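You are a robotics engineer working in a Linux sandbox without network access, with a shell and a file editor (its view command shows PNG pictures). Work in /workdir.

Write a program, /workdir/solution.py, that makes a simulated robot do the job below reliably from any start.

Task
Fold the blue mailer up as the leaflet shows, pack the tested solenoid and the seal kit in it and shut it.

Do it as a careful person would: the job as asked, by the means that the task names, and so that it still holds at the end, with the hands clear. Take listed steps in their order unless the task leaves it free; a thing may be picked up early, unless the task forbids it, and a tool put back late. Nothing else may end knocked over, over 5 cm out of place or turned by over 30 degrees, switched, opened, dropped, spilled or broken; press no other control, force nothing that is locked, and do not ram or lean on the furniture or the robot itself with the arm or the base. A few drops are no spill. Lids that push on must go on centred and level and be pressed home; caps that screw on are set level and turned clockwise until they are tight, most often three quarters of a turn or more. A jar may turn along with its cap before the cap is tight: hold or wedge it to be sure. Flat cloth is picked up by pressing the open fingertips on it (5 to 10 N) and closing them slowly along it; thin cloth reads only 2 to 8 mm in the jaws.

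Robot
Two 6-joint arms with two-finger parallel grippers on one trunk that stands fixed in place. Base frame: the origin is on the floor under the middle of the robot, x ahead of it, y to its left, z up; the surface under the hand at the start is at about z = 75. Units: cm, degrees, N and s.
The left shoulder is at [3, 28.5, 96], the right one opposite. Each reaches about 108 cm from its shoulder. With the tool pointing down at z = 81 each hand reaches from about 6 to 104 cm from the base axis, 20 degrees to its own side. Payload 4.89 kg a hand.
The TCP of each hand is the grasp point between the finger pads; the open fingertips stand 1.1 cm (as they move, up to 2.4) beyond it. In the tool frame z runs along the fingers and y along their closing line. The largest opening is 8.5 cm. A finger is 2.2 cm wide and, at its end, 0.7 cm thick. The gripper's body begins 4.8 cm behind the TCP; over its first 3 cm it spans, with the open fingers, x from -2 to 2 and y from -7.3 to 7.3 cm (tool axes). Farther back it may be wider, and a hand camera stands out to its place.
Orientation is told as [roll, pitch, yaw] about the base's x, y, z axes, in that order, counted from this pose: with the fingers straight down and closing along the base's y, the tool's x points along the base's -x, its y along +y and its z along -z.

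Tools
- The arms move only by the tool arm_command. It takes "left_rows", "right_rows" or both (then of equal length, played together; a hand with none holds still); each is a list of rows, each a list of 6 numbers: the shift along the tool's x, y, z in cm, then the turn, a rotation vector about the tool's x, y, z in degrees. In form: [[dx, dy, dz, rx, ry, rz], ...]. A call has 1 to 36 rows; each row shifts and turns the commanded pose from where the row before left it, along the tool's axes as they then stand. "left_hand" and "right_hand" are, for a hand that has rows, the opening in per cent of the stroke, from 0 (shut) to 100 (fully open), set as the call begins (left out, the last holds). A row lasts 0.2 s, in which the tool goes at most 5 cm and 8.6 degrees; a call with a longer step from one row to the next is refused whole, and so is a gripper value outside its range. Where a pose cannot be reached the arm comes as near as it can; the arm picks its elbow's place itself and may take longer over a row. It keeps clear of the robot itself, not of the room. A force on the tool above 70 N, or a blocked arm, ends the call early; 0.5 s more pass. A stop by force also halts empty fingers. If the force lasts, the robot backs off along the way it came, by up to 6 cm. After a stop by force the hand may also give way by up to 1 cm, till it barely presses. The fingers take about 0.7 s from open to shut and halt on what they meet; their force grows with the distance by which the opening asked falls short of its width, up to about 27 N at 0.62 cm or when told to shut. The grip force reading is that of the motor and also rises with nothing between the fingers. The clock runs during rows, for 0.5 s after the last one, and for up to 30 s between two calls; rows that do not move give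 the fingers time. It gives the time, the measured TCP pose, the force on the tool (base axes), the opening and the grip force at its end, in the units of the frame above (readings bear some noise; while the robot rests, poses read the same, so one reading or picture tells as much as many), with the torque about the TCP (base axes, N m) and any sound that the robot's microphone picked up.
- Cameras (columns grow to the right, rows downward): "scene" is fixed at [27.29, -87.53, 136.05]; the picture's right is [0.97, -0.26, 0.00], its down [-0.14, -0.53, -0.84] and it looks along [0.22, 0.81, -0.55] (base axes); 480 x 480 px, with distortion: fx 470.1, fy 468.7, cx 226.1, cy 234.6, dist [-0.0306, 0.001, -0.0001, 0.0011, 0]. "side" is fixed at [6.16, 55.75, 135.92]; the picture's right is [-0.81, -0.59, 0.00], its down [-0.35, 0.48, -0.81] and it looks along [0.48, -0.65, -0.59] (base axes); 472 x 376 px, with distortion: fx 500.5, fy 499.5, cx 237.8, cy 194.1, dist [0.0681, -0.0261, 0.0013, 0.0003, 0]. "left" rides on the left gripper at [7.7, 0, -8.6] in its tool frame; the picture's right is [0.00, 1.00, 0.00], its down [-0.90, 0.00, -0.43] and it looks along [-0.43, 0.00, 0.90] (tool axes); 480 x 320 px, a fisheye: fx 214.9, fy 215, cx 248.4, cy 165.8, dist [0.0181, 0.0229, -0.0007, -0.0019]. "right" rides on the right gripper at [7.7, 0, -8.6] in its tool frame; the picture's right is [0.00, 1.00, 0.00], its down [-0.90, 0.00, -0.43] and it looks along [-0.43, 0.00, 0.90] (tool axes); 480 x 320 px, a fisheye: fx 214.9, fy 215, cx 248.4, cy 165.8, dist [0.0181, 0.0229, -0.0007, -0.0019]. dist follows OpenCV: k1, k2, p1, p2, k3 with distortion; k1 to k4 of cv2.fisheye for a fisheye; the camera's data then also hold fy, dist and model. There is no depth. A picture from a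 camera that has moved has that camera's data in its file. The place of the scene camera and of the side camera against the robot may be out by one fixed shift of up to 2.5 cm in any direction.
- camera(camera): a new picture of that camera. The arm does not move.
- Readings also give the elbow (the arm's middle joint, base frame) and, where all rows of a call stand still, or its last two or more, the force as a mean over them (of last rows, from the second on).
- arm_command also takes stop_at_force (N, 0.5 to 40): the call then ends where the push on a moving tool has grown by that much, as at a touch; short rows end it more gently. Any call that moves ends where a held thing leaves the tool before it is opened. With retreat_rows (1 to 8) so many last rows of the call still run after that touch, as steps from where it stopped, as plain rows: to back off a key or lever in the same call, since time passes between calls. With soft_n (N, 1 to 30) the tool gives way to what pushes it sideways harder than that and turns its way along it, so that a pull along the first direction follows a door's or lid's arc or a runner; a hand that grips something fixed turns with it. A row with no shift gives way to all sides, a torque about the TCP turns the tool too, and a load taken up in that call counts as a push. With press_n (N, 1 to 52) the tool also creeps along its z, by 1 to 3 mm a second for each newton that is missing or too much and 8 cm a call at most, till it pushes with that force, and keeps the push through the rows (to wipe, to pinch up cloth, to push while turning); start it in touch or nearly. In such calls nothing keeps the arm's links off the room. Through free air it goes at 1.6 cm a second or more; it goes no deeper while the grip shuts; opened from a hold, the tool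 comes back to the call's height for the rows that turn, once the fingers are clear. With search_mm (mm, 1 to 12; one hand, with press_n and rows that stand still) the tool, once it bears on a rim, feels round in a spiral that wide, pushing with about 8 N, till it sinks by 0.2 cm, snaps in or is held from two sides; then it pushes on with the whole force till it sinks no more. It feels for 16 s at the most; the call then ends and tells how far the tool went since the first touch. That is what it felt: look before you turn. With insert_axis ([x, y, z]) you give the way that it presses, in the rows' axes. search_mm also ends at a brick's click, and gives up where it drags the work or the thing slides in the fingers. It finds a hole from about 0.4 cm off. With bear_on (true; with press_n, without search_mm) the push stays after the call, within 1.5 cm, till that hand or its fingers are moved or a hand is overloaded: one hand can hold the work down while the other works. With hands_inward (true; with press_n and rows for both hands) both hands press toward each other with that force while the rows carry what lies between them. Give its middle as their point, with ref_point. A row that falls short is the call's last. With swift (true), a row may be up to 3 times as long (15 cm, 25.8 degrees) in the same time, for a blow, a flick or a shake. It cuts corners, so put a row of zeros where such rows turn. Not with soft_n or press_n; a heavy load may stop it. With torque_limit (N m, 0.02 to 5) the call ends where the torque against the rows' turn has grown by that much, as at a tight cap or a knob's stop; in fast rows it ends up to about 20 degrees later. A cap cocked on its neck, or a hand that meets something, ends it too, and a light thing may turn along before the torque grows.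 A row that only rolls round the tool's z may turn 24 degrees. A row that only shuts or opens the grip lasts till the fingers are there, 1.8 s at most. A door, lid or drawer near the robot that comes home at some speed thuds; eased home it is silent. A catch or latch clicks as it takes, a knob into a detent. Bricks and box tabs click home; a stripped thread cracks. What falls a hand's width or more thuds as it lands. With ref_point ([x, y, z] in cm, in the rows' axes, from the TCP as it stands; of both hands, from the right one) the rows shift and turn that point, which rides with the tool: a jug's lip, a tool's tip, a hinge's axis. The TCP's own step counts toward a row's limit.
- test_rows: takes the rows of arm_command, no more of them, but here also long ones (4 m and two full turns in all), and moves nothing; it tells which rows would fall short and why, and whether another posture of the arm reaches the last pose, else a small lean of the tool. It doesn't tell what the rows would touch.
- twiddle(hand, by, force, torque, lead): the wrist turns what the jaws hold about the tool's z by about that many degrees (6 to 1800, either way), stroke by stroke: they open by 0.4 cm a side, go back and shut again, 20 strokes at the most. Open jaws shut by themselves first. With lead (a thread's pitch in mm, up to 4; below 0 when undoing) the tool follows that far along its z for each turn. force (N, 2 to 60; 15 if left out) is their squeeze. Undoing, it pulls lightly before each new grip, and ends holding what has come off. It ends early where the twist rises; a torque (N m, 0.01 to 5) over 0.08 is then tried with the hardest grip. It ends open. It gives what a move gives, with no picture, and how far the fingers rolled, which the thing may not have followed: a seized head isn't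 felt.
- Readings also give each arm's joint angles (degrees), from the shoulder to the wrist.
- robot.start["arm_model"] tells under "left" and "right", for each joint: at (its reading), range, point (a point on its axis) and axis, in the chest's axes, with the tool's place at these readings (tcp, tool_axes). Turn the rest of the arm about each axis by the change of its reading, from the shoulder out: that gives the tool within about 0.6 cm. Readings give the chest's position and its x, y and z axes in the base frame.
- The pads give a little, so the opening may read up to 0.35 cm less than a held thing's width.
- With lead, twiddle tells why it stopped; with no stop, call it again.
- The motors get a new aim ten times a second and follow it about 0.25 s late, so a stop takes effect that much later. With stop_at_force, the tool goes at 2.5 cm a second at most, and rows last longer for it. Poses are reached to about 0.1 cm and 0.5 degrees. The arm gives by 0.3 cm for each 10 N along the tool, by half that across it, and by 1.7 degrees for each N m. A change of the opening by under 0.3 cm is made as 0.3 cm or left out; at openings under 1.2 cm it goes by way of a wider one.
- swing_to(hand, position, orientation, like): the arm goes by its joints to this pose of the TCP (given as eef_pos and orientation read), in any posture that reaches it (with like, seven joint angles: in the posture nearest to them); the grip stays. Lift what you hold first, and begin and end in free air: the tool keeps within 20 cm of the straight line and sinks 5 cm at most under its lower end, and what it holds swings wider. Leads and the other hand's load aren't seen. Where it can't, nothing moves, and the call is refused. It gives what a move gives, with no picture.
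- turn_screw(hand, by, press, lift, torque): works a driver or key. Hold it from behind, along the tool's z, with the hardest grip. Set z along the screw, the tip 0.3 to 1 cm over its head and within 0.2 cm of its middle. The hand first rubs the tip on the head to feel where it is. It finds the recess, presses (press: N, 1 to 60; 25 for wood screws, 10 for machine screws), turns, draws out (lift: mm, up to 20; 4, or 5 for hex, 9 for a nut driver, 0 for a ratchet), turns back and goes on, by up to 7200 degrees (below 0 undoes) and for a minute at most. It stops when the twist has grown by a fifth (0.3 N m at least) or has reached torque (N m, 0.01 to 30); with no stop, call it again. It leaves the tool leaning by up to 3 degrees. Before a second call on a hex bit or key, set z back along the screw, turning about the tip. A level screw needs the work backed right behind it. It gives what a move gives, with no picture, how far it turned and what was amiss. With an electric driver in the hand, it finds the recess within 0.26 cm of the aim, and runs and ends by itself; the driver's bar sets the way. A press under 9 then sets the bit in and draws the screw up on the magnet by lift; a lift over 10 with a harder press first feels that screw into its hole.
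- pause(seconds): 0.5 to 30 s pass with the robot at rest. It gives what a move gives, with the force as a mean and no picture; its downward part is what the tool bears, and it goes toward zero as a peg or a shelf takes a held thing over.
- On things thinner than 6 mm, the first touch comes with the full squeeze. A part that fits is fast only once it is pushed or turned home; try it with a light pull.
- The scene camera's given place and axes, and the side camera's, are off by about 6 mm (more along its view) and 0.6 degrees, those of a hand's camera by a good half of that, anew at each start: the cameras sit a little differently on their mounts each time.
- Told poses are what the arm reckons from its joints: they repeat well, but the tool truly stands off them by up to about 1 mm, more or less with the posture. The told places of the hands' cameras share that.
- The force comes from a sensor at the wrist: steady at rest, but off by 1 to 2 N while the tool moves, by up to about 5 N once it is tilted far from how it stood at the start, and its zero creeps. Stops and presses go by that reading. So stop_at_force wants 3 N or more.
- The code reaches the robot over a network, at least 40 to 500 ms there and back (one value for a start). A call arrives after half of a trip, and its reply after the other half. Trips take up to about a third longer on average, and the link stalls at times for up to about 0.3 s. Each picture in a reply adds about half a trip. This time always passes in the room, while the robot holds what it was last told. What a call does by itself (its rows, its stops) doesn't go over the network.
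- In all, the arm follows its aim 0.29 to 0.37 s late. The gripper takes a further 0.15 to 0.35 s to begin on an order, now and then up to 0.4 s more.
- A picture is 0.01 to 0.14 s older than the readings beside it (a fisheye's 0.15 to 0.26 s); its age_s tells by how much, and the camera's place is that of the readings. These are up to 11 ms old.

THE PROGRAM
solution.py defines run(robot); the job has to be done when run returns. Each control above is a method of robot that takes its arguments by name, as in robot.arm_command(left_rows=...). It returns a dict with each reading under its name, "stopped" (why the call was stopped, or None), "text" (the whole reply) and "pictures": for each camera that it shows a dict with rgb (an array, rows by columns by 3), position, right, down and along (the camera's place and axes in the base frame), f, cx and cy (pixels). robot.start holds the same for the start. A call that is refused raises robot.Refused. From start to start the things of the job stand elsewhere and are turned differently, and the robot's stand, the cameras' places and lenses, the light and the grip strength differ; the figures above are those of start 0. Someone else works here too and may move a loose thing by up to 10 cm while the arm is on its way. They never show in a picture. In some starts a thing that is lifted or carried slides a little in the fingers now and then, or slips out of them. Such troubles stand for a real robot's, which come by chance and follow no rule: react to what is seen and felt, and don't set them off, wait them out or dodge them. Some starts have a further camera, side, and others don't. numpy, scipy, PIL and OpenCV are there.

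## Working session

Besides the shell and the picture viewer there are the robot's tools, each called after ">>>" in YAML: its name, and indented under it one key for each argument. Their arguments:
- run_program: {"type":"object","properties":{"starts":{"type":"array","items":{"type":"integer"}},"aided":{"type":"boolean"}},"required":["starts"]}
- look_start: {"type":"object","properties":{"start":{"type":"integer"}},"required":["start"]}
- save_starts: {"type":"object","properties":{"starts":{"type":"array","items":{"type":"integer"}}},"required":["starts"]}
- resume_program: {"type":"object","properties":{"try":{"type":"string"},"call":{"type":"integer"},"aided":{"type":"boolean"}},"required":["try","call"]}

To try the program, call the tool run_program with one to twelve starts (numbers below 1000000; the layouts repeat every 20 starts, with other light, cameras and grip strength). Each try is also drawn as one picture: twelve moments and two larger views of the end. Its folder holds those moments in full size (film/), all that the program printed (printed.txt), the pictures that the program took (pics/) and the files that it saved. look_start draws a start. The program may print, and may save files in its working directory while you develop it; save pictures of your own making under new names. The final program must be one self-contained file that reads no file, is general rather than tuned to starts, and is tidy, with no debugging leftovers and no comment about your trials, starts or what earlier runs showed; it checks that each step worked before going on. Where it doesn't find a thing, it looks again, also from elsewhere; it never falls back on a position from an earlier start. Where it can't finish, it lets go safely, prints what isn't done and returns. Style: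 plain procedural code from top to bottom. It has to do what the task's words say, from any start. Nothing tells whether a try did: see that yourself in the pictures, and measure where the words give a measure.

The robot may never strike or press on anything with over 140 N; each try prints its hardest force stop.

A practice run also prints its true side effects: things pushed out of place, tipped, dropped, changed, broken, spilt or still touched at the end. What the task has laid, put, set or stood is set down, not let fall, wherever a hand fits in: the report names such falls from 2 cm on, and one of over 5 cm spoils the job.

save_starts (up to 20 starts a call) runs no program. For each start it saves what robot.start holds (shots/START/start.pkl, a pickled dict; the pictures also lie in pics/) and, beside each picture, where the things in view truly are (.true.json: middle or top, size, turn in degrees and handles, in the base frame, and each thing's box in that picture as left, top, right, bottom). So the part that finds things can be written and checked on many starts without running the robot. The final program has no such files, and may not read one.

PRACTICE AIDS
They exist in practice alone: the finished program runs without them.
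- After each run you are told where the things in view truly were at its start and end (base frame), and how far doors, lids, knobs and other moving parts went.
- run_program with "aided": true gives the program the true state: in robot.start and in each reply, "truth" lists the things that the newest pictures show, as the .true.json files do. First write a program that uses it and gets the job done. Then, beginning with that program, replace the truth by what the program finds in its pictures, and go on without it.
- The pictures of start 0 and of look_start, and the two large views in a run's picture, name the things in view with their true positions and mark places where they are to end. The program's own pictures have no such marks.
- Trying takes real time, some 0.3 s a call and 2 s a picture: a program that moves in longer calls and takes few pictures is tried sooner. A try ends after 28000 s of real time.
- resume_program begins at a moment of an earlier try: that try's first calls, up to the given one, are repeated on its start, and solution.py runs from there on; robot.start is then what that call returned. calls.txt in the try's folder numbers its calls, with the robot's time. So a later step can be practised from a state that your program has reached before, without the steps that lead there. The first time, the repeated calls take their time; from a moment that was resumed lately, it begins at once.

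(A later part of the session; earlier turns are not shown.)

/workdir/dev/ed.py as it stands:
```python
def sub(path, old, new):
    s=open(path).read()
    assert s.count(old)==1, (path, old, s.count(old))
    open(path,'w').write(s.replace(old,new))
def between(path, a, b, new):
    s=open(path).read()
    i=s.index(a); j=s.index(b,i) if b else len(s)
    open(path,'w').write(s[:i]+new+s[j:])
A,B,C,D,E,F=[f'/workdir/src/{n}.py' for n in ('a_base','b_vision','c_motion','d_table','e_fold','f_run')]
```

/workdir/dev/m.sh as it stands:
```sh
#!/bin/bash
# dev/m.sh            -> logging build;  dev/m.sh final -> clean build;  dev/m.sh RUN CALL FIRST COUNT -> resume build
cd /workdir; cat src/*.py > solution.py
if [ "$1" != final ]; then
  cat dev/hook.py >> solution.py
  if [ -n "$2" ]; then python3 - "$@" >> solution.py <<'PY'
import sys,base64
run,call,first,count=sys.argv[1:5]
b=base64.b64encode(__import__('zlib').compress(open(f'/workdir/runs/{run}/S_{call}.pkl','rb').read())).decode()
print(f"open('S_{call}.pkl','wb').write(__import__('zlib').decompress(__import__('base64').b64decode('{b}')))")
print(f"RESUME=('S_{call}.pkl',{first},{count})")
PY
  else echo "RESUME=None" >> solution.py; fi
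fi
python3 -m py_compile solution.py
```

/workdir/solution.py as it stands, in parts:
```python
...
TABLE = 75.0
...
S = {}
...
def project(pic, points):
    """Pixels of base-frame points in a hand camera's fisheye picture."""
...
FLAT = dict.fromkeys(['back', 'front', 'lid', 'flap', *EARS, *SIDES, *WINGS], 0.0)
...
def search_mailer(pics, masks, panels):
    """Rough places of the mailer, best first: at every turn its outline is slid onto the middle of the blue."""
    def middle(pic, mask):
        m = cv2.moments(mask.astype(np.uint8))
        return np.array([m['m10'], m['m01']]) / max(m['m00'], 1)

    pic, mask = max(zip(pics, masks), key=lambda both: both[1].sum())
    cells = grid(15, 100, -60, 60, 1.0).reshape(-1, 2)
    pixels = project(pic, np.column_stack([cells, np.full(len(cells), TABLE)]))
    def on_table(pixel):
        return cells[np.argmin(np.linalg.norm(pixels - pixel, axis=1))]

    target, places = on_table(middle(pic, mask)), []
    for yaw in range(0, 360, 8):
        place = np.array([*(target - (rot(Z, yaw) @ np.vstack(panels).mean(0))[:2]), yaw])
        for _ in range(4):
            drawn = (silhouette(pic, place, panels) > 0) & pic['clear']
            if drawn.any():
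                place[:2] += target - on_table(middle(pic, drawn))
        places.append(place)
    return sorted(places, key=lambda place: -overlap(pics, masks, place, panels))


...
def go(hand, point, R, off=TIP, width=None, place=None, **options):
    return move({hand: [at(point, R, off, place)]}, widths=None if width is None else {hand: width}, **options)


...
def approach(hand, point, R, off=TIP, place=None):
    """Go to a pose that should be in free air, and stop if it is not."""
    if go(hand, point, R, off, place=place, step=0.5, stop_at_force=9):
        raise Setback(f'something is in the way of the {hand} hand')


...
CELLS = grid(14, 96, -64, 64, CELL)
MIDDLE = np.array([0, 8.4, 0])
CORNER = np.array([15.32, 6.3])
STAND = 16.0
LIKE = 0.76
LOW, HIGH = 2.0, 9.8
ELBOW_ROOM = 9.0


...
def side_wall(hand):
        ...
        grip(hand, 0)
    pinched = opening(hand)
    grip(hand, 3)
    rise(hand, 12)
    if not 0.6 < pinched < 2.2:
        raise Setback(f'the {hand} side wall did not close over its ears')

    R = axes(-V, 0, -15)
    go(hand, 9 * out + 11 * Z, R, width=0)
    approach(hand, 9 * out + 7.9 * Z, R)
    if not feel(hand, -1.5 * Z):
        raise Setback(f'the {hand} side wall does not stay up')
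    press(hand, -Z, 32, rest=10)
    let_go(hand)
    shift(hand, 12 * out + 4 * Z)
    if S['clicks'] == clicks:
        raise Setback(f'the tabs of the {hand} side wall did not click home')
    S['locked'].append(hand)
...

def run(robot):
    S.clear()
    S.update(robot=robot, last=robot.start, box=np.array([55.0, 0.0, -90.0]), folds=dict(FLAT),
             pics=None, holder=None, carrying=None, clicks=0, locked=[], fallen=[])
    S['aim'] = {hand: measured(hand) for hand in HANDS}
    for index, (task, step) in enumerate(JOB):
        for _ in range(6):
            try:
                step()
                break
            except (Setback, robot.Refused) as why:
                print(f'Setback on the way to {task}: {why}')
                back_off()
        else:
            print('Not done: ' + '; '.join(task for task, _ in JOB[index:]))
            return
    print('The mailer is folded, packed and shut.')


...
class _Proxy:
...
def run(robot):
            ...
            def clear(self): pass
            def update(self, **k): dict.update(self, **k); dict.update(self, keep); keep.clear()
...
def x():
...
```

```bash
cd /workdir; cut -c1-150 runs/086*/log.txt
```

```text
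== x 337
#338 _x.x.look.view_from | l -18.9,5.0,30.6 F-1,0,-0 | r 19.1,4.5,30.6 F-0,1,1 || LBE=90 LIW=98 LLW=-5 LOW=90 LWT=82 RBE=90 RIW=86 ROW=90 RWT=94 TF=6 
#339 _x.x.look.view_from.snap
#340 _x.x.look.view_from.snap
  @@ mailer [ 49.76   2.17 -89.4 ] err [ 0.26 -0.03 -0.4 ] mech [ 0.31  0.02 -0.24] b90 0.965
left back ear [52.5, 11.3, 78.3] 89.5
left inner wall [49.4, 10.9, 78.5] 97.5
left lid wing [55.4, 12.9, 87.2] -4.8
left outer wall [49.4, 11.6, 78.4] 89.6
left wall top [49.4, 11.2, 81.7] 81.8
#341 _x.x | l -8.7,-0.0,11.1 F-0,1,1 || BW=89 FW=90 LFE=90
#342 _x.x.approach | l -8.8,0.1,7.9 F-0,1,2
#343 _x.x.feel | l -8.8,0.1,7.1 F-0,1,3 touch
#344 _x.x.press | l -8.6,0.1,6.9 F-1,-2,32 || LIW=86 LWT=95
#345 _x.x.let_go | l -8.7,0.1,7.7 F-1,1,1
#346 _x.x.let_go.rise | l -8.8,0.1,9.7 F-0,1,0
#347 _x.x.snap
left inner wall [49.3, 10.9, 78.4] 85.1
left outer wall [49.3, 11.6, 78.4] 89.6
left wall top [49.3, 11.3, 81.6] 94.3
#348 _x.x | l -8.6,3.0,11.0 F-0,1,1
#349 _x.x.approach | l -8.6,3.0,7.9 F-1,1,2
#350 _x.x.feel | l -8.5,3.0,7.0 F0,1,3 touch
#351 _x.x.press | l -8.5,3.0,6.3 F1,-4,31 || box[49.6,2.8,75.2]-89
#352 _x.x.let_go | l -8.6,2.9,6.9 F-1,1,0
#353 _x.x.let_go.rise | l -8.6,3.0,9.7 F-0,1,1
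#354 _x.x.snap
left inner wall [49.4, 11.6, 78.4] 84.4
left outer wall [49.4, 12.3, 78.4] 89.6
left wall top [49.4, 12.0, 81.6] 95.1
#355 _x.x | l -8.6,-3.0,11.0 F0,2,1
#356 _x.x.approach | l -8.6,-3.0,7.9 F-1,1,1
#357 _x.x.feel | l -8.6,-3.1,6.3 F-0,1,1
#358 _x.x.press | l -8.6,-3.0,6.3 F-2,-2,30
#359 _x.x.let_go | l -8.6,-3.1,7.1 F-1,1,0
#360 _x.x.let_go.rise | l -8.6,-3.1,9.6 F-0,1,0
#361 _x.x.snap
left inner wall [49.4, 11.6, 78.4] 84.6
left outer wall [49.4, 12.3, 78.4] 89.6
left wall top [49.4, 12.0, 81.6] 94.9
```

```bash
cd /workdir; for d in runs/085*; do echo "${d: -3}: $(grep -E 'side_wall.(press|feel)' $d/log.txt | sed 's/.*| //; s/ touch.*//' | tr '\n' ';')"; done; for s in 322 325; do grep -B14 -A3 'SETBACK' runs/085_start$s/log.txt | cut -c1-140; done
```

```text
320: r 8.9,-0.0,7.1 F0,-0,0;r 8.8,0.0,7.0 F-0,-8,33;l -9.0,-0.0,7.2 F1,0,0;l -8.9,-0.0,7.0 F-1,-4,34;
321: r 8.9,0.0,7.1 F-0,1,1;r 8.8,0.0,7.0 F3,-3,32;l -8.9,0.0,7.2 F0,0,1;l -8.8,0.1,7.0 F1,-5,32;
322: r 9.0,0.0,7.2 F0,0,0;r 8.9,0.0,6.9 F1,-4,32;l -9.0,-0.0,7.7 F-0,1,2;l -9.0,0.0,7.0 F-1,-5,31;
323: r 9.0,0.0,7.1 F-0,0,1;r 8.8,0.0,6.9 F0,-5,32;l -8.9,0.0,7.1 F0,0,1;l -8.8,0.0,6.9 F-0,-5,32;
324: r 9.0,0.1,7.1 F1,-0,0;r 8.9,0.1,6.9 F0,-4,31;l -9.0,0.0,7.2 F-2,0,1;l -8.9,0.1,7.0 F-2,-5,32;
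325: r 9.0,-0.0,7.1 F-2,1,-0;r 8.9,-0.0,7.0 F-1,-6,32;l -9.0,0.0,7.1 F0,0,2;l -8.9,0.0,7.0 F-3,-4,33;
326: r 9.0,0.0,7.2 F0,-0,1;r 8.9,0.0,7.0 F-0,-6,30;l -9.0,0.1,7.2 F-0,-0,1;l -8.8,0.1,7.0 F-0,-5,33;
327: r 8.9,0.0,7.1 F1,1,2;r 8.8,0.0,7.0 F-1,-5,32;l -9.0,-0.0,7.1 F-0,-0,1;l -8.9,-0.0,7.0 F-3,-6,32;
328: r 9.0,0.1,7.1 F-1,0,1;r 8.8,0.1,7.0 F1,-5,32;l -8.9,0.1,7.2 F1,0,2;l -8.8,0.1,6.9 F-0,-6,32;
329: r 8.9,-0.1,7.1 F-0,1,-0;r 8.8,-0.0,6.9 F1,-4,32;l -8.9,0.0,7.1 F1,0,1;l -8.9,-0.0,7.0 F3,-7,32;
#26 line_up.make_room.set_down | l -26.5,20.8,1.4 F-0,-0,1 w2.42
#27 line_up.make_room.set_down.feel | l -26.5,20.8,0.5 F-0,0,2 w2.42 touch
#28 line_up.make_room.set_down.grip | l -26.5,20.8,0.5 F-0,0,1 w3.2
#29 line_up.make_room.set_down | l -26.5,20.8,3.5 F-0,0,0 w3.2
#30 line_up.make_room.set_down.rise | l -26.5,20.8,11.6 F-0,-0,0 w3.2
#31 line_up.make_room.rise | l -26.5,20.8,27.6 F-0,0,0 w3.2
#32 line_up.make_room.pick.hover | r 33.5,5.1,31.0 F-1,0,-1
#33 line_up.make_room.pick.hover.approach | r 33.5,5.2,13.5 F-1,0,-0
#34 line_up.make_room.pick.hover.approach | r 33.4,5.2,10.0 F-1,1,0
#35 line_up.make_room.pick.snap
  @@ seal kit 0.85 [ 46.4  -26.78  48.  ]
#36 line_up.make_room.pick | r 33.5,5.4,5.9 F-0,1,0 w8.0
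#37 line_up.make_room.pick.approach | r 33.5,5.4,0.2 F-0,1,0 w8.0
#38 line_up.make_room.pick.grip | r 33.5,5.4,0.2 F-0,0,0
  !!SETBACK the seal kit is not between the fingers
#39 back_off.withdraw.grip | l -26.5,20.8,27.6 F-0,0,1 w5.19
#40 back_off.withdraw | l -26.5,19.1,37.5 F-0,0,0 w5.19
#41 back_off.withdraw.rise | l -26.5,19.1,37.5 F-0,0,0 w5.19
#306 sides.look.view_from.snap
#307 sides.look.view_from.snap
  @@ mailer [ 50.46  -2.77 -89.71] err None mech None ls93 rs89 b90 0.953
== pack the solenoid 307
  @@ mailer [ 50.41  -2.83 -89.45] err None mech None b90 0.957
  @@ solenoid 0.22 [46.92  2.65 96.55]
#308 pack.pick.hover | l -32.6,10.1,30.9 F0,0,1
#309 pack.pick.hover.approach | l -32.5,10.0,12.9 F0,-0,2
#310 pack.pick.hover.approach | l -32.4,9.9,10.0 F0,0,2
#311 pack.pick.snap
  @@ solenoid 0.89 [60.37 29.75 36.  ]
#312 pack.pick | l -32.6,10.5,6.2 F0,-0,1 w5.6
#313 pack.pick.approach | l -32.6,10.4,0.4 F0,-0,1 w5.6
#314 pack.pick.grip | l -32.6,10.4,0.4 F0,-0,1
  !!SETBACK the solenoid is not between the fingers
#315 back_off.withdraw | l -31.6,9.0,10.2 F0,-0,1
#316 back_off.withdraw.rise | l -31.5,9.1,31.6 F-0,-0,1
#317 back_off.withdraw
```

```bash
cd /workdir/dev; cat > e1.py <<'EOF'
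from ed import *
sub(E, "    go(hand, 9 * out + 11 * Z, R, width=0)\n    approach(hand, 9 * out + 7.9 * Z, R)", "    go(hand, 8.85 * out + 11 * Z, R, width=0)\n    approach(hand, 8.85 * out + 7.9 * Z, R)")
sub(F, "box=np.array([55.0, 0.0, -90.0])", "box=np.zeros(3)")
sub(D, "STAND = 16.0\nLIKE = 0.76\nLOW, HIGH = 2.0, 9.8\nELBOW_ROOM = 9.0\n", """STAND = 16.0            # how far ahead the robot's stand reaches
LIKE = 0.76             # the likeness from which a thing counts as seen
LOW, HIGH = 2.0, 9.8    # carrying heights: over the bare table, and over the mailer's walls
ELBOW_ROOM = 9.0        # the distance from the mailer that the hand needs to take a thing
""")
sub(D, "MIDDLE = np.array([0, 8.4, 0])\nCORNER = np.array([15.32, 6.3])\n", """MIDDLE = np.array([0, 8.4, 0])      # the middle of the flat blank
CORNER = np.array([15.32, 6.3])     # where a fingertip fits between a side and an ear
""")
sub(A, "S = {}\n", "S = {}  # what is known so far: the last readings, the hands' aims, the places of the things, the creases' angles\n")
sub(B, "    pixels = project(pic, np.column_stack([cells, np.full(len(cells), TABLE)]))\n    def on_table", "    pixels = project(pic, np.column_stack([cells, np.full(len(cells), TABLE)]))\n\n    def on_table")
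sub(F, """def run(robot):
    S.clear()
    S.update(robot=robot, last=robot.start, box=np.zeros(3), folds=dict(FLAT),
             pics=None, holder=None, carrying=None, clicks=0, locked=[], fallen=[])""", """def run(robot):
    S.clear()
    S.update(robot=robot, last=robot.start, box=np.zeros(3), folds=dict(FLAT),
             pics=None, holder=None, carrying=None, clicks=0, locked=[], fallen=[])""")
EOF
python3 e1.py; cd ..; dev/m.sh final; awk 'length > 130' solution.py | wc -l; grep -n -i -E 'debug|trial|start [0-9]|todo|open\(|truth' solution.py; python3 - <<'EOF'
import ast,re
s=open('/workdir/solution.py').read(); t=ast.parse(s)
for n in t.body:
    names=[n.name] if isinstance(n,(ast.FunctionDef,ast.ClassDef)) else [x.id for tt in getattr(n,'targets',[]) for x in ast.walk(tt) if isinstance(x,ast.Name)]
    for k in names:
        if len(re.findall(r'\b'+k+r'\b',s))<2: print('unused',k)
EOF
cp solution.py dev/solution_run087.py
```

```text
0
unused run
```

>>> run_program:
  starts: [330,331,332,333,334,335,336,337,338,339]

```text
start 330: the program ran to its end; ended at 1073 s after 435 calls; force stops 0; side effects: none; picture: runs/087_start330/film.png
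truly, at the start (base frame, cm): blue mailer middle [64.1, 8.3, 75.1], turned -157.0 degrees; tested solenoid middle [62.1, 34.4, 76.2], turned 96.0 degrees; blue mailer inside top [64.3, 8.0, 75.3], turned -157.0 degrees; seal kit middle [63.5, -27.5, 75.9], turned 26.0 degrees; blue mailer front wall middle [60.7, 16.5, 75.1], turned to 0.0 degrees (shut 90.0, open 0.0); blue mailer left front ear middle [71.4, 20.8, 75.1], turned to -0.0 degrees (shut 90.0, open 0.0); blue mailer right front ear middle [50.2, 12.0, 75.1], turned to -0.0 degrees (shut 90.0, open 0.0); blue mailer right lid wing middle [61.1, -12.0, 75.1], turned to 0.0 degrees (shut 90.0, open 0.0); blue mailer lid middle [70.9, -8.0, 75.1], turned to -0.0 degrees (shut 90.0, open 0.0); blue mailer right back ear middle [56.9, -4.2, 75.1], turned to 0.0 degrees (shut 90.0, open 0.0); blue mailer tuck flap middle [74.1, -15.7, 75.1], turned to -0.0 degrees (shut 90.0, open 0.0); blue mailer left outer wall middle [75.8, 13.2, 75.1], turned to -0.0 degrees (shut 90.0, open 0.0); blue mailer back wall middle [67.6, 0.1, 75.1], turned to -0.0 degrees (shut 90.0, open 0.0); blue mailer right outer wall middle [52.5, 3.5, 75.1], turned to -0.0 degrees (shut 90.0, open 0.0); blue mailer left wall top middle [79.1, 14.5, 75.1], turned to 0.0 degrees (shut 90.0, open 0.0); blue mailer right wall top middle [49.2, 2.1, 75.1], turned to -0.0 degrees (shut 90.0, open 0.0)
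truly, at the end (base frame, cm): blue mailer middle [53.9, 2.1, 75.1], turned -90.0 degrees; tested solenoid middle [54.3, 5.7, 76.5], turned 91.0 degrees; blue mailer inside top [54.3, 2.1, 75.3], turned -90.0 degrees; seal kit middle [54.0, 0.2, 76.2], turned 1.0 degrees; blue mailer right wall top middle [53.9, -6.9, 81.6], turned to 92.8 degrees (shut 90.0, open 0.0); blue mailer left wall top middle [53.8, 11.1, 81.6], turned to 94.0 degrees (shut 90.0, open 0.0); blue mailer left lid wing middle [54.0, 10.3, 79.0], turned to 89.8 degrees (shut 90.0, open 0.0); blue mailer right lid wing middle [54.0, -6.0, 79.0], turned to 91.6 degrees (shut 90.0, open 0.0); blue mailer right back ear middle [57.0, -6.9, 78.2], turned to 89.5 degrees (shut 90.0, open 0.0); blue mailer left back ear middle [56.9, 11.1, 78.2], turned to 89.5 degrees (shut 90.0, open 0.0); blue mailer right outer wall middle [53.9, -7.2, 78.4], turned to 89.6 degrees (shut 90.0, open 0.0); blue mailer left outer wall middle [53.8, 11.5, 78.4], turned to 89.6 degrees (shut 90.0, open 0.0); blue mailer right inner wall middle [53.9, -6.5, 78.4], turned to 86.6 degrees (shut 90.0, open 0.0); blue mailer left inner wall middle [53.8, 10.8, 78.4], turned to 85.3 degrees (shut 90.0, open 0.0); blue mailer right front ear middle [50.7, -6.9, 78.3], turned to 89.5 degrees (shut 90.0, open 0.0); blue mailer left front ear middle [50.7, 11.1, 78.3], turned to 89.5 degrees (shut 90.0, open 0.0)
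truly, parts that move: blue mailer front wall turns from 90 (shut) to 0 (open) degrees: 0 at the start, 0 to 159.7 on the way, 89.4 at the end; blue mailer left front ear turns from 90 (shut) to 0 (open) degrees: -0 at the start, -65.1 to 170.9 on the way, 89.5 at the end; blue mailer right front ear turns from 90 (shut) to 0 (open) degrees: -0 at the start, -73.3 to 170 on the way, 89.5 at the end; blue mailer right lid wing turns from 90 (shut) to 0 (open) degrees: 0 at the start, -17.3 to 172 on the way, 91.6 at the end; blue mailer lid turns from 90 (shut) to 0 (open) degrees: -0 at the start, -1.9 to 91.4 on the way, 91.4 at the end; blue mailer right back ear turns from 90 (shut) to 0 (open) degrees: 0 at the start, -75.2 to 168.6 on the way, 89.5 at the end; blue mailer tuck flap turns from 90 (shut) to 0 (open) degrees: -0 at the start, -15.7 to 119 on the way, 88.2 at the end; blue mailer left outer wall turns from 90 (shut) to 0 (open) degrees: -0 at the start, -0 to 90.4 on the way, 89.6 at the end
Setback on the way to pack the solenoid: the solenoid is not between the fingers
The mailer is folded, packed and shut.

start 331: the program ran to its end; ended at 1114 s after 453 calls; force stops 0; side effects: none; picture: runs/087_start331/film.png
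truly, at the start (base frame, cm): blue mailer middle [41.7, 7.2, 75.1], turned -72.0 degrees; tested solenoid middle [42.5, 29.4, 76.2], turned -61.0 degrees; blue mailer inside top [42.1, 7.3, 75.3], turned -72.0 degrees; seal kit middle [40.3, -23.7, 75.9], turned 39.0 degrees; blue mailer left lid wing middle [55.3, 22.7, 75.1], turned to 0.0 degrees (shut 90.0, open 0.0); blue mailer right inner wall middle [47.8, -11.6, 75.1], turned to 0.0 degrees (shut 90.0, open 0.0); blue mailer left back ear middle [46.5, 20.8, 75.1], turned to 0.0 degrees (shut 90.0, open 0.0); red spool middle [43.5, -40.1, 77.6], turned -90.0 degrees; blue mailer right wall top middle [46.7, -8.2, 75.1], turned to 0.0 degrees (shut 90.0, open 0.0); blue mailer left inner wall middle [35.7, 26.0, 75.1], turned to 0.0 degrees (shut 90.0, open 0.0); blue mailer left wall top middle [36.7, 22.6, 75.1], turned to 0.0 degrees (shut 90.0, open 0.0); blue mailer right back ear middle [53.6, -1.1, 75.1], turned to 0.0 degrees (shut 90.0, open 0.0); blue mailer lid middle [58.5, 12.6, 75.1], turned to -0.0 degrees (shut 90.0, open 0.0); blue mailer left outer wall middle [37.8, 19.2, 75.1], turned to -0.0 degrees (shut 90.0, open 0.0); blue mailer right outer wall middle [45.6, -4.8, 75.1], turned to -0.0 degrees (shut 90.0, open 0.0); blue mailer tuck flap middle [66.5, 15.2, 75.1], turned to -0.0 degrees (shut 90.0, open 0.0)
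truly, at the end (base frame, cm): blue mailer middle [50.1, 2.3, 75.1], turned -90.0 degrees; tested solenoid middle [50.0, 5.8, 76.5], turned -89.0 degrees; blue mailer inside top [50.5, 2.4, 75.3], turned -90.0 degrees; seal kit middle [50.4, 0.3, 76.2], turned 1.0 degrees; blue mailer right wall top middle [50.2, -6.7, 81.6], turned to 93.3 degrees (shut 90.0, open 0.0); blue mailer left wall top middle [50.1, 11.4, 81.6], turned to 93.5 degrees (shut 90.0, open 0.0); blue mailer right lid wing middle [50.3, -5.8, 79.0], turned to 90.5 degrees (shut 90.0, open 0.0); blue mailer left lid wing middle [50.2, 10.5, 79.0], turned to 91.1 degrees (shut 90.0, open 0.0); blue mailer right back ear middle [53.3, -6.6, 78.2], turned to 89.5 degrees (shut 90.0, open 0.0); blue mailer right outer wall middle [50.2, -7.0, 78.4], turned to 89.6 degrees (shut 90.0, open 0.0); blue mailer left back ear middle [53.2, 11.4, 78.2], turned to 89.5 degrees (shut 90.0, open 0.0); blue mailer left outer wall middle [50.1, 11.7, 78.4], turned to 89.6 degrees (shut 90.0, open 0.0); blue mailer right inner wall middle [50.2, -6.3, 78.4], turned to 86.1 degrees (shut 90.0, open 0.0); blue mailer left inner wall middle [50.1, 11.0, 78.4], turned to 85.8 degrees (shut 90.0, open 0.0); blue mailer right front ear middle [47.0, -6.7, 78.3], turned to 89.5 degrees (shut 90.0, open 0.0); blue mailer left front ear middle [46.9, 11.3, 78.3], turned to 89.5 degrees (shut 90.0, open 0.0)
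truly, parts that move: blue mailer left lid wing turns from 90 (shut) to 0 (open) degrees: 0 at the start, -17.3 to 171.7 on the way, 91.1 at the end; blue mailer right inner wall turns from 90 (shut) to 0 (open) degrees: 0 at the start, 0 to 101.5 on the way, 86.1 at the end; blue mailer left back ear turns from 90 (shut) to 0 (open) degrees: 0 at the start, -77.6 to 170 on the way, 89.5 at the end; blue mailer right wall top turns from 90 (shut) to 0 (open) degrees: 0 at the start, -0.7 to 97.4 on the way, 93.3 at the end; blue mailer left inner wall turns from 90 (shut) to 0 (open) degrees: 0 at the start, -0.1 to 109.7 on the way, 85.8 at the end; blue mailer left wall top turns from 90 (shut) to 0 (open) degrees: 0 at the start, 0 to 99.5 on the way, 93.5 at the end; blue mailer right back ear turns from 90 (shut) to 0 (open) degrees: 0 at the start, -77.6 to 167.6 on the way, 89.5 at the end; blue mailer lid turns from 90 (shut) to 0 (open) degrees: -0 at the start, -1.5 to 91.3 on the way, 91.2 at the end
Setback on the way to line up the blank: stopped in row 7 (left hand): the held thing left the tool; the commanded pose is now the measured one
Setback on the way to line up the blank: something is in the way of the right hand
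The mailer is folded, packed and shut.

start 332: the program ran to its end; ended at 1221 s after 433 calls; force stops 0; side effects: none; picture: runs/087_start332/film.png
truly, at the start (base frame, cm): blue mailer middle [53.0, 2.7, 75.1], turned -81.0 degrees; tested solenoid middle [42.3, 24.8, 76.2], turned -1.0 degrees; blue mailer inside top [53.4, 2.8, 75.3], turned -81.0 degrees; seal kit middle [47.6, -20.3, 75.9], turned 96.0 degrees; blue mailer left inner wall middle [49.9, 22.2, 75.1], turned to 0.0 degrees (shut 90.0, open 0.0); red spool middle [53.5, -45.1, 77.6], turned -90.0 degrees; blue mailer left wall top middle [50.4, 18.7, 75.1], turned to 0.0 degrees (shut 90.0, open 0.0); blue mailer right inner wall middle [56.1, -16.7, 75.1], turned to 0.0 degrees (shut 90.0, open 0.0); blue mailer left back ear middle [59.8, 15.5, 75.1], turned to 0.0 degrees (shut 90.0, open 0.0); blue mailer left outer wall middle [51.0, 15.2, 75.1], turned to -0.0 degrees (shut 90.0, open 0.0); gold spool middle [53.5, -49.7, 77.5], turned -90.0 degrees; blue mailer right wall top middle [55.6, -13.2, 75.1], turned to 0.0 degrees (shut 90.0, open 0.0); blue mailer left lid wing middle [68.7, 16.0, 75.1], turned to 0.0 degrees (shut 90.0, open 0.0); blue spring middle [46.0, -45.1, 76.7], turned -90.0 degrees; blue mailer left front ear middle [42.5, 12.7, 75.1], turned to -0.0 degrees (shut 90.0, open 0.0); blue mailer right outer wall middle [55.0, -9.7, 75.1], turned to -0.0 degrees (shut 90.0, open 0.0)
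truly, at the end (base frame, cm): blue mailer middle [50.5, -3.1, 75.1], turned -89.0 degrees; tested solenoid middle [50.9, 0.4, 76.5], turned 91.0 degrees; blue mailer inside top [50.9, -3.1, 75.3], turned -89.0 degrees; seal kit middle [50.6, -5.1, 76.2], turned 0.0 degrees; blue mailer right wall top middle [50.6, -12.1, 81.6], turned to 92.6 degrees (shut 90.0, open 0.0); blue mailer left wall top middle [50.4, 6.0, 81.6], turned to 93.4 degrees (shut 90.0, open 0.0); blue mailer right lid wing middle [50.7, -11.2, 79.0], turned to 91.1 degrees (shut 90.0, open 0.0); blue mailer right back ear middle [53.7, -12.0, 78.2], turned to 89.5 degrees (shut 90.0, open 0.0); blue mailer left lid wing middle [50.5, 5.1, 79.0], turned to 91.9 degrees (shut 90.0, open 0.0); blue mailer right outer wall middle [50.6, -12.4, 78.4], turned to 89.6 degrees (shut 90.0, open 0.0); blue mailer left back ear middle [53.4, 6.0, 78.2], turned to 89.5 degrees (shut 90.0, open 0.0); blue mailer left outer wall middle [50.3, 6.3, 78.4], turned to 89.6 degrees (shut 90.0, open 0.0); blue mailer right inner wall middle [50.6, -11.7, 78.4], turned to 86.8 degrees (shut 90.0, open 0.0); blue mailer left inner wall middle [50.4, 5.6, 78.4], turned to 86.0 degrees (shut 90.0, open 0.0); blue mailer right front ear middle [47.4, -12.1, 78.3], turned to 89.5 degrees (shut 90.0, open 0.0); blue mailer left front ear middle [47.2, 5.9, 78.3], turned to 89.6 degrees (shut 90.0, open 0.0)
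truly, parts that move: blue mailer left inner wall turns from 90 (shut) to 0 (open) degrees: 0 at the start, 0 to 109.8 on the way, 86 at the end; blue mailer left wall top turns from 90 (shut) to 0 (open) degrees: 0 at the start, -0.7 to 99.4 on the way, 93.4 at the end; blue mailer right inner wall turns from 90 (shut) to 0 (open) degrees: 0 at the start, 0 to 110.3 on the way, 86.8 at the end; blue mailer left back ear turns from 90 (shut) to 0 (open) degrees: 0 at the start, -78.3 to 168.2 on the way, 89.5 at the end; blue mailer left outer wall turns from 90 (shut) to 0 (open) degrees: -0 at the start, -0.2 to 90.4 on the way, 89.6 at the end; blue mailer right wall top turns from 90 (shut) to 0 (open) degrees: 0 at the start, 0 to 98.8 on the way, 92.6 at the end; blue mailer left lid wing turns from 90 (shut) to 0 (open) degrees: 0 at the start, -17.4 to 171 on the way, 91.9 at the end; blue mailer left front ear turns from 90 (shut) to 0 (open) degrees: -0 at the start, -68.7 to 171.3 on the way, 89.6 at the end
Setback on the way to line up the blank: the seal kit is not between the fingers
The mailer is folded, packed and shut.

start 333: the program ran to its end; ended at 1099 s after 400 calls; force stops 0; side effects: none; picture: runs/087_start333/film.png
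truly, at the start (base frame, cm): blue mailer middle [59.3, 7.0, 75.1], turned -75.0 degrees; tested solenoid middle [75.2, 30.2, 76.2], turned 21.0 degrees; blue mailer inside top [59.7, 7.1, 75.3], turned -75.0 degrees; seal kit middle [64.9, -25.6, 75.9], turned 33.0 degrees; blue mailer left inner wall middle [54.1, 26.0, 75.1], turned to 0.0 degrees (shut 90.0, open 0.0); blue mailer left wall top middle [55.0, 22.6, 75.1], turned to 0.0 degrees (shut 90.0, open 0.0); blue mailer left outer wall middle [56.0, 19.1, 75.1], turned to -0.0 degrees (shut 90.0, open 0.0); blue mailer left back ear middle [64.7, 20.4, 75.1], turned to 0.0 degrees (shut 90.0, open 0.0); blue mailer right inner wall middle [64.6, -12.0, 75.1], turned to 0.0 degrees (shut 90.0, open 0.0); red spool middle [63.5, -35.1, 77.6], turned -90.0 degrees; blue mailer right wall top middle [63.6, -8.6, 75.1], turned to 0.0 degrees (shut 90.0, open 0.0); blue mailer left lid wing middle [73.5, 21.9, 75.1], turned to 0.0 degrees (shut 90.0, open 0.0); blue mailer left front ear middle [47.8, 15.7, 75.1], turned to -0.0 degrees (shut 90.0, open 0.0); blue spring middle [56.0, -35.1, 76.7], turned -90.0 degrees; blue mailer right outer wall middle [62.7, -5.2, 75.1], turned to -0.0 degrees (shut 90.0, open 0.0); blue mailer right front ear middle [53.9, -6.5, 75.1], turned to -0.0 degrees (shut 90.0, open 0.0)
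truly, at the end (base frame, cm): blue mailer middle [53.5, 7.6, 75.1], turned -91.0 degrees; tested solenoid middle [54.0, 11.2, 76.5], turned 89.0 degrees; blue mailer inside top [53.9, 7.6, 75.3], turned -91.0 degrees; seal kit middle [53.6, 5.5, 76.2], turned -2.0 degrees; blue mailer left wall top middle [53.8, 16.6, 81.6], turned to 93.1 degrees (shut 90.0, open 0.0); blue mailer right wall top middle [53.3, -1.4, 81.6], turned to 92.6 degrees (shut 90.0, open 0.0); blue mailer left lid wing middle [53.9, 15.7, 79.0], turned to 91.8 degrees (shut 90.0, open 0.0); blue mailer left back ear middle [56.8, 16.5, 78.2], turned to 89.5 degrees (shut 90.0, open 0.0); blue mailer left outer wall middle [53.8, 16.9, 78.4], turned to 89.6 degrees (shut 90.0, open 0.0); blue mailer right lid wing middle [53.5, -0.6, 79.0], turned to 91.8 degrees (shut 90.0, open 0.0); blue mailer right back ear middle [56.4, -1.5, 78.2], turned to 89.5 degrees (shut 90.0, open 0.0); blue mailer left inner wall middle [53.8, 16.2, 78.4], turned to 86.2 degrees (shut 90.0, open 0.0); blue mailer right outer wall middle [53.3, -1.8, 78.4], turned to 89.6 degrees (shut 90.0, open 0.0); blue mailer right inner wall middle [53.3, -1.1, 78.4], turned to 86.7 degrees (shut 90.0, open 0.0); blue mailer left front ear middle [50.6, 16.7, 78.3], turned to 89.6 degrees (shut 90.0, open 0.0); blue mailer right front ear middle [50.1, -1.4, 78.3], turned to 89.5 degrees (shut 90.0, open 0.0)
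truly, parts that move: blue mailer left inner wall turns from 90 (shut) to 0 (open) degrees: 0 at the start, 0 to 110.1 on the way, 86.2 at the end; blue mailer left wall top turns from 90 (shut) to 0 (open) degrees: 0 at the start, 0 to 99.5 on the way, 93.1 at the end; blue mailer left outer wall turns from 90 (shut) to 0 (open) degrees: -0 at the start, -0 to 90.4 on the way, 89.6 at the end; blue mailer left back ear turns from 90 (shut) to 0 (open) degrees: 0 at the start, -78.5 to 167.9 on the way, 89.5 at the end; blue mailer right inner wall turns from 90 (shut) to 0 (open) degrees: 0 at the start, 0 to 110.1 on the way, 86.7 at the end; blue mailer right wall top turns from 90 (shut) to 0 (open) degrees: 0 at the start, -0.7 to 98.6 on the way, 92.6 at the end; blue mailer left lid wing turns from 90 (shut) to 0 (open) degrees: 0 at the start, -17.4 to 171 on the way, 91.8 at the end; blue mailer left front ear turns from 90 (shut) to 0 (open) degrees: -0 at the start, -67.8 to 172 on the way, 89.6 at the end
The mailer is folded, packed and shut.

start 334: the program ran to its end; ended at 1133 s after 440 calls; force stops 0; side effects: none; picture: runs/087_start334/film.png
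truly, at the start (base frame, cm): blue mailer middle [53.2, -4.6, 75.1], turned -94.0 degrees; tested solenoid middle [44.4, 29.2, 76.2], turned -102.0 degrees; blue mailer inside top [53.6, -4.6, 75.3], turned -94.0 degrees; seal kit middle [63.7, -27.4, 75.9], turned 180.0 degrees; blue mailer right inner wall middle [52.0, -24.3, 75.1], turned to 0.0 degrees (shut 90.0, open 0.0); blue mailer right wall top middle [52.2, -20.8, 75.1], turned to 0.0 degrees (shut 90.0, open 0.0); blue mailer left inner wall middle [54.5, 15.1, 75.1], turned to 0.0 degrees (shut 90.0, open 0.0); blue mailer right outer wall middle [52.5, -17.2, 75.1], turned to -0.0 degrees (shut 90.0, open 0.0); blue mailer right back ear middle [61.3, -16.6, 75.1], turned to 0.0 degrees (shut 90.0, open 0.0); blue mailer left wall top middle [54.3, 11.5, 75.1], turned to 0.0 degrees (shut 90.0, open 0.0); red spool middle [53.5, -45.1, 77.6], turned -90.0 degrees; blue mailer left back ear middle [62.7, 6.3, 75.1], turned to 0.0 degrees (shut 90.0, open 0.0); blue mailer left outer wall middle [54.0, 8.0, 75.1], turned to -0.0 degrees (shut 90.0, open 0.0); blue mailer right front ear middle [43.8, -15.5, 75.1], turned to -0.0 degrees (shut 90.0, open 0.0); blue spring middle [46.0, -45.1, 76.7], turned -90.0 degrees; blue mailer left lid wing middle [71.5, 4.9, 75.1], turned to 0.0 degrees (shut 90.0, open 0.0)
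truly, at the end (base frame, cm): blue mailer middle [52.2, -3.2, 75.1], turned -90.0 degrees; tested solenoid middle [52.4, 0.2, 76.5], turned -90.0 degrees; blue mailer inside top [52.6, -3.2, 75.3], turned -90.0 degrees; seal kit middle [52.5, -5.5, 76.2], turned 180.0 degrees; blue mailer left wall top middle [52.2, 5.8, 81.6], turned to 93.9 degrees (shut 90.0, open 0.0); blue mailer right wall top middle [52.2, -12.2, 81.6], turned to 92.7 degrees (shut 90.0, open 0.0); blue mailer left lid wing middle [52.3, 5.0, 79.0], turned to 89.3 degrees (shut 90.0, open 0.0); blue mailer right lid wing middle [52.3, -11.4, 79.0], turned to 89.3 degrees (shut 90.0, open 0.0); blue mailer left back ear middle [55.2, 5.8, 78.2], turned to 89.5 degrees (shut 90.0, open 0.0); blue mailer left outer wall middle [52.2, 6.1, 78.4], turned to 89.6 degrees (shut 90.0, open 0.0); blue mailer right back ear middle [55.2, -12.2, 78.2], turned to 89.5 degrees (shut 90.0, open 0.0); blue mailer right outer wall middle [52.2, -12.6, 78.4], turned to 89.6 degrees (shut 90.0, open 0.0); blue mailer left inner wall middle [52.2, 5.4, 78.4], turned to 85.5 degrees (shut 90.0, open 0.0); blue mailer right inner wall middle [52.2, -11.9, 78.4], turned to 86.7 degrees (shut 90.0, open 0.0); blue mailer left front ear middle [49.0, 5.8, 78.3], turned to 89.5 degrees (shut 90.0, open 0.0); blue mailer right front ear middle [49.0, -12.2, 78.3], turned to 89.5 degrees (shut 90.0, open 0.0)
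truly, parts that move: blue mailer right inner wall turns from 90 (shut) to 0 (open) degrees: 0 at the start, 0 to 110.2 on the way, 86.7 at the end; blue mailer right wall top turns from 90 (shut) to 0 (open) degrees: 0 at the start, 0 to 97.1 on the way, 92.7 at the end; blue mailer left inner wall turns from 90 (shut) to 0 (open) degrees: 0 at the start, 0 to 109 on the way, 85.5 at the end; blue mailer right outer wall turns from 90 (shut) to 0 (open) degrees: -0 at the start, -0 to 90.4 on the way, 89.6 at the end; blue mailer right back ear turns from 90 (shut) to 0 (open) degrees: 0 at the start, -78.4 to 167.7 on the way, 89.5 at the end; blue mailer left wall top turns from 90 (shut) to 0 (open) degrees: 0 at the start, -0.7 to 99.4 on the way, 93.9 at the end; blue mailer left back ear turns from 90 (shut) to 0 (open) degrees: 0 at the start, -78.4 to 168.9 on the way, 89.5 at the end; blue mailer left outer wall turns from 90 (shut) to 0 (open) degrees: -0 at the start, -0 to 90.4 on the way, 89.6 at the end
Setback on the way to pack the seal kit: the seal kit is not between the fingers
The mailer is folded, packed and shut.

start 335: the program ran to its end; ended at 1070 s after 418 calls; force stops 0; side effects: none; picture: runs/087_start335/film.png
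truly, at the start (base frame, cm): blue mailer middle [63.0, -4.9, 75.1], turned -113.0 degrees; tested solenoid middle [54.5, 20.7, 76.2], turned 121.0 degrees; blue mailer inside top [63.4, -5.1, 75.3], turned -113.0 degrees; seal kit middle [73.2, -34.0, 75.9], turned 95.0 degrees; blue mailer right inner wall middle [55.3, -23.1, 75.1], turned to 0.0 degrees (shut 90.0, open 0.0); blue mailer right wall top middle [56.7, -19.8, 75.1], turned to 0.0 degrees (shut 90.0, open 0.0); red spool middle [63.5, -55.1, 77.6], turned -90.0 degrees; blue spring middle [56.0, -55.1, 76.7], turned -90.0 degrees; blue mailer right back ear middle [66.6, -18.9, 75.1], turned to 0.0 degrees (shut 90.0, open 0.0); blue mailer right outer wall middle [58.1, -16.5, 75.1], turned to -0.0 degrees (shut 90.0, open 0.0); blue mailer right lid wing middle [75.1, -21.6, 75.1], turned to 0.0 degrees (shut 90.0, open 0.0); gold spool middle [63.5, -59.7, 77.5], turned -90.0 degrees; green spring middle [56.0, -59.7, 76.6], turned -90.0 degrees; blue mailer left inner wall middle [70.8, 13.2, 75.1], turned to 0.0 degrees (shut 90.0, open 0.0); blue mailer left front ear middle [59.5, 9.1, 75.1], turned to -0.0 degrees (shut 90.0, open 0.0); blue mailer right front ear middle [50.5, -12.1, 75.1], turned to -0.0 degrees (shut 90.0, open 0.0)
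truly, at the end (base frame, cm): blue mailer middle [53.6, -7.2, 75.1], turned -91.0 degrees; tested solenoid middle [53.7, -3.7, 76.5], turned 89.0 degrees; blue mailer inside top [54.0, -7.2, 75.3], turned -91.0 degrees; seal kit middle [53.7, -9.2, 76.2], turned -1.0 degrees; blue mailer left wall top middle [53.7, 1.9, 81.6], turned to 94.0 degrees (shut 90.0, open 0.0); blue mailer right wall top middle [53.5, -16.2, 81.6], turned to 93.3 degrees (shut 90.0, open 0.0); blue mailer left lid wing middle [53.8, 1.0, 79.0], turned to 90.2 degrees (shut 90.0, open 0.0); blue mailer right lid wing middle [53.6, -15.3, 79.0], turned to 91.5 degrees (shut 90.0, open 0.0); blue mailer left back ear middle [56.8, 1.8, 78.2], turned to 89.5 degrees (shut 90.0, open 0.0); blue mailer right back ear middle [56.5, -16.2, 78.2], turned to 89.5 degrees (shut 90.0, open 0.0); blue mailer left outer wall middle [53.7, 2.2, 78.4], turned to 89.6 degrees (shut 90.0, open 0.0); blue mailer right outer wall middle [53.5, -16.5, 78.4], turned to 89.6 degrees (shut 90.0, open 0.0); blue mailer left inner wall middle [53.7, 1.5, 78.4], turned to 85.4 degrees (shut 90.0, open 0.0); blue mailer right inner wall middle [53.5, -15.8, 78.4], turned to 86.1 degrees (shut 90.0, open 0.0); blue mailer left front ear middle [50.5, 1.9, 78.3], turned to 89.5 degrees (shut 90.0, open 0.0); blue mailer right front ear middle [50.3, -16.1, 78.3], turned to 89.5 degrees (shut 90.0, open 0.0)
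truly, parts that move: blue mailer right inner wall turns from 90 (shut) to 0 (open) degrees: 0 at the start, 0 to 109.9 on the way, 86.1 at the end; blue mailer right wall top turns from 90 (shut) to 0 (open) degrees: 0 at the start, 0 to 98.4 on the way, 93.3 at the end; blue mailer right back ear turns from 90 (shut) to 0 (open) degrees: 0 at the start, -75.7 to 167.3 on the way, 89.5 at the end; blue mailer right outer wall turns from 90 (shut) to 0 (open) degrees: -0 at the start, -0 to 90.4 on the way, 89.6 at the end; blue mailer right lid wing turns from 90 (shut) to 0 (open) degrees: 0 at the start, -17.5 to 171.4 on the way, 91.5 at the end; blue mailer left inner wall turns from 90 (shut) to 0 (open) degrees: 0 at the start, 0 to 105.7 on the way, 85.4 at the end; blue mailer left front ear turns from 90 (shut) to 0 (open) degrees: -0 at the start, -67.2 to 172 on the way, 89.5 at the end; blue mailer right front ear turns from 90 (shut) to 0 (open) degrees: -0 at the start, -74.6 to 170.7 on the way, 89.5 at the end
The mailer is folded, packed and shut.

start 336: the program ran to its end; ended at 999 s after 416 calls; force stops 0; side effects: none; picture: runs/087_start336/film.png
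truly, at the start (base frame, cm): blue mailer middle [52.5, 1.9, 75.1], turned -31.0 degrees; tested solenoid middle [47.0, 35.4, 76.2], turned -128.0 degrees; blue mailer inside top [52.7, 2.3, 75.3], turned -31.0 degrees; seal kit middle [47.2, -20.0, 75.9], turned 156.0 degrees; blue mailer right front ear middle [57.8, -11.5, 75.1], turned to -0.0 degrees (shut 90.0, open 0.0); blue mailer right inner wall middle [69.4, -8.2, 75.1], turned to 0.0 degrees (shut 90.0, open 0.0); blue mailer right wall top middle [66.4, -6.4, 75.1], turned to 0.0 degrees (shut 90.0, open 0.0); blue mailer right outer wall middle [63.3, -4.5, 75.1], turned to -0.0 degrees (shut 90.0, open 0.0); blue mailer front wall middle [47.9, -5.7, 75.1], turned to 0.0 degrees (shut 90.0, open 0.0); red spool middle [53.5, -40.1, 77.6], turned -90.0 degrees; blue mailer right back ear middle [66.8, 3.6, 75.1], turned to 0.0 degrees (shut 90.0, open 0.0); blue mailer tuck flap middle [65.8, 24.3, 75.1], turned to -0.0 degrees (shut 90.0, open 0.0); gold spool middle [53.5, -44.7, 77.5], turned -90.0 degrees; blue mailer lid middle [61.5, 17.1, 75.1], turned to -0.0 degrees (shut 90.0, open 0.0); leaflet middle [92.1, 1.7, 88.3], turned -95.0 degrees; blue spring middle [46.0, -40.1, 76.7], turned -90.0 degrees
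truly, at the end (base frame, cm): blue mailer middle [50.7, 2.1, 75.1], turned -91.0 degrees; tested solenoid middle [50.4, 5.6, 76.5], turned -91.0 degrees; blue mailer inside top [51.1, 2.1, 75.3], turned -91.0 degrees; seal kit middle [51.1, 0.0, 76.2], turned 179.0 degrees; blue mailer left wall top middle [50.8, 11.1, 81.6], turned to 93.7 degrees (shut 90.0, open 0.0); blue mailer right wall top middle [50.6, -6.9, 81.6], turned to 92.8 degrees (shut 90.0, open 0.0); blue mailer left lid wing middle [50.9, 10.3, 79.0], turned to 91.0 degrees (shut 90.0, open 0.0); blue mailer right lid wing middle [50.7, -6.0, 79.0], turned to 91.2 degrees (shut 90.0, open 0.0); blue mailer left back ear middle [53.8, 11.1, 78.2], turned to 89.5 degrees (shut 90.0, open 0.0); blue mailer right back ear middle [53.7, -6.9, 78.2], turned to 89.5 degrees (shut 90.0, open 0.0); blue mailer left outer wall middle [50.8, 11.5, 78.4], turned to 89.6 degrees (shut 90.0, open 0.0); blue mailer right outer wall middle [50.6, -7.2, 78.4], turned to 89.6 degrees (shut 90.0, open 0.0); blue mailer left inner wall middle [50.8, 10.8, 78.4], turned to 85.7 degrees (shut 90.0, open 0.0); blue mailer right inner wall middle [50.6, -6.5, 78.4], turned to 86.5 degrees (shut 90.0, open 0.0); blue mailer left front ear middle [47.6, 11.2, 78.3], turned to 89.5 degrees (shut 90.0, open 0.0); blue mailer right front ear middle [47.4, -6.9, 78.3], turned to 89.5 degrees (shut 90.0, open 0.0)
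truly, parts that move: blue mailer right front ear turns from 90 (shut) to 0 (open) degrees: -0 at the start, -75.4 to 170.5 on the way, 89.5 at the end; blue mailer right inner wall turns from 90 (shut) to 0 (open) degrees: 0 at the start, 0 to 108 on the way, 86.5 at the end; blue mailer right wall top turns from 90 (shut) to 0 (open) degrees: 0 at the start, -0.6 to 96.7 on the way, 92.8 at the end; blue mailer right outer wall turns from 90 (shut) to 0 (open) degrees: -0 at the start, -0 to 90.4 on the way, 89.6 at the end; blue mailer front wall turns from 90 (shut) to 0 (open) degrees: 0 at the start, 0 to 160.4 on the way, 89.3 at the end; blue mailer right back ear turns from 90 (shut) to 0 (open) degrees: 0 at the start, -75.4 to 168.9 on the way, 89.5 at the end; blue mailer tuck flap turns from 90 (shut) to 0 (open) degrees: -0 at the start, -15.8 to 118.2 on the way, 88.3 at the end; blue mailer lid turns from 90 (shut) to 0 (open) degrees: -0 at the start, -1.4 to 91.3 on the way, 91.3 at the end
The mailer is folded, packed and shut.

start 337: the program ran to its end; ended at 1114 s after 466 calls; force stops 1, the hardest at 70 N; side effects: none; picture: runs/087_start337/film.png
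truly, at the start (base frame, cm): blue mailer middle [56.6, -12.9, 75.1], turned 68.0 degrees; tested solenoid middle [43.9, 19.9, 76.2], turned -11.0 degrees; blue mailer inside top [56.2, -12.8, 75.3], turned 68.0 degrees; seal kit middle [33.1, -44.6, 75.9], turned 66.0 degrees; blue mailer right inner wall middle [63.9, 5.4, 75.1], turned to 0.0 degrees (shut 90.0, open 0.0); blue mailer right wall top middle [62.6, 2.1, 75.1], turned to 0.0 degrees (shut 90.0, open 0.0); blue mailer right outer wall middle [61.2, -1.2, 75.1], turned to -0.0 degrees (shut 90.0, open 0.0); blue mailer right front ear middle [69.0, -5.5, 75.1], turned to -0.0 degrees (shut 90.0, open 0.0); blue mailer right back ear middle [52.7, 1.0, 75.1], turned to 0.0 degrees (shut 90.0, open 0.0); leaflet middle [82.8, -15.9, 88.3], turned -94.0 degrees; blue mailer front wall middle [64.8, -16.2, 75.1], turned to 0.0 degrees (shut 90.0, open 0.0); blue mailer right lid wing middle [44.1, 3.5, 75.1], turned to 0.0 degrees (shut 90.0, open 0.0); blue mailer back wall middle [48.3, -9.6, 75.1], turned to -0.0 degrees (shut 90.0, open 0.0); red spool middle [43.5, -55.1, 77.6], turned -90.0 degrees; gold spool middle [43.5, -59.7, 77.5], turned -90.0 degrees; blue mailer left front ear middle [60.5, -26.8, 75.1], turned to -0.0 degrees (shut 90.0, open 0.0)
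truly, at the end (base frame, cm): blue mailer middle [50.6, -6.7, 75.1], turned -89.0 degrees; tested solenoid middle [51.2, -3.2, 76.5], turned 91.0 degrees; blue mailer inside top [51.0, -6.7, 75.3], turned -89.0 degrees; seal kit middle [51.1, -8.8, 76.2], turned 180.0 degrees; blue mailer right wall top middle [50.7, -15.8, 81.6], turned to 93.3 degrees (shut 90.0, open 0.0); blue mailer left wall top middle [50.5, 2.3, 81.6], turned to 94.0 degrees (shut 90.0, open 0.0); blue mailer right lid wing middle [50.8, -14.9, 79.0], turned to 90.4 degrees (shut 90.0, open 0.0); blue mailer right back ear middle [53.8, -15.7, 78.2], turned to 89.5 degrees (shut 90.0, open 0.0); blue mailer left lid wing middle [50.7, 1.4, 79.0], turned to 91.1 degrees (shut 90.0, open 0.0); blue mailer right outer wall middle [50.7, -16.1, 78.4], turned to 89.6 degrees (shut 90.0, open 0.0); blue mailer left back ear middle [53.6, 2.3, 78.2], turned to 89.5 degrees (shut 90.0, open 0.0); blue mailer left outer wall middle [50.5, 2.6, 78.4], turned to 89.6 degrees (shut 90.0, open 0.0); blue mailer right inner wall middle [50.7, -15.4, 78.4], turned to 86.1 degrees (shut 90.0, open 0.0); blue mailer left inner wall middle [50.5, 1.9, 78.4], turned to 85.4 degrees (shut 90.0, open 0.0); blue mailer right front ear middle [47.5, -15.8, 78.3], turned to 89.5 degrees (shut 90.0, open 0.0); blue mailer left front ear middle [47.4, 2.2, 78.3], turned to 89.5 degrees (shut 90.0, open 0.0)
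truly, parts that move: blue mailer right inner wall turns from 90 (shut) to 0 (open) degrees: 0 at the start, 0 to 108.8 on the way, 86.1 at the end; blue mailer right wall top turns from 90 (shut) to 0 (open) degrees: 0 at the start, 0 to 96.4 on the way, 93.3 at the end; blue mailer right outer wall turns from 90 (shut) to 0 (open) degrees: -0 at the start, -0 to 90.4 on the way, 89.6 at the end; blue mailer right front ear turns from 90 (shut) to 0 (open) degrees: -0 at the start, -75.8 to 170.2 on the way, 89.5 at the end; blue mailer right back ear turns from 90 (shut) to 0 (open) degrees: 0 at the start, -78.2 to 169.1 on the way, 89.5 at the end; blue mailer front wall turns from 90 (shut) to 0 (open) degrees: 0 at the start, 0 to 160.5 on the way, 89.6 at the end; blue mailer right lid wing turns from 90 (shut) to 0 (open) degrees: 0 at the start, -18 to 171.3 on the way, 90.4 at the end; blue mailer back wall turns from 90 (shut) to 0 (open) degrees: -0 at the start, -0 to 163.3 on the way, 90.8 at the end
Setback on the way to line up the blank: stopped in row 28 (right hand): the force on the tool passed its limit at 70 N (the readings are from after the stop); the commanded pose is now the measured one
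Setback on the way to pack the solenoid: stopped in row 6 (left hand): the held thing left the tool; the commanded pose is now the measured one
The mailer is folded, packed and shut.

start 338: the program ran to its end; ended at 999 s after 421 calls; force stops 0; side effects: none; picture: runs/087_start338/film.png
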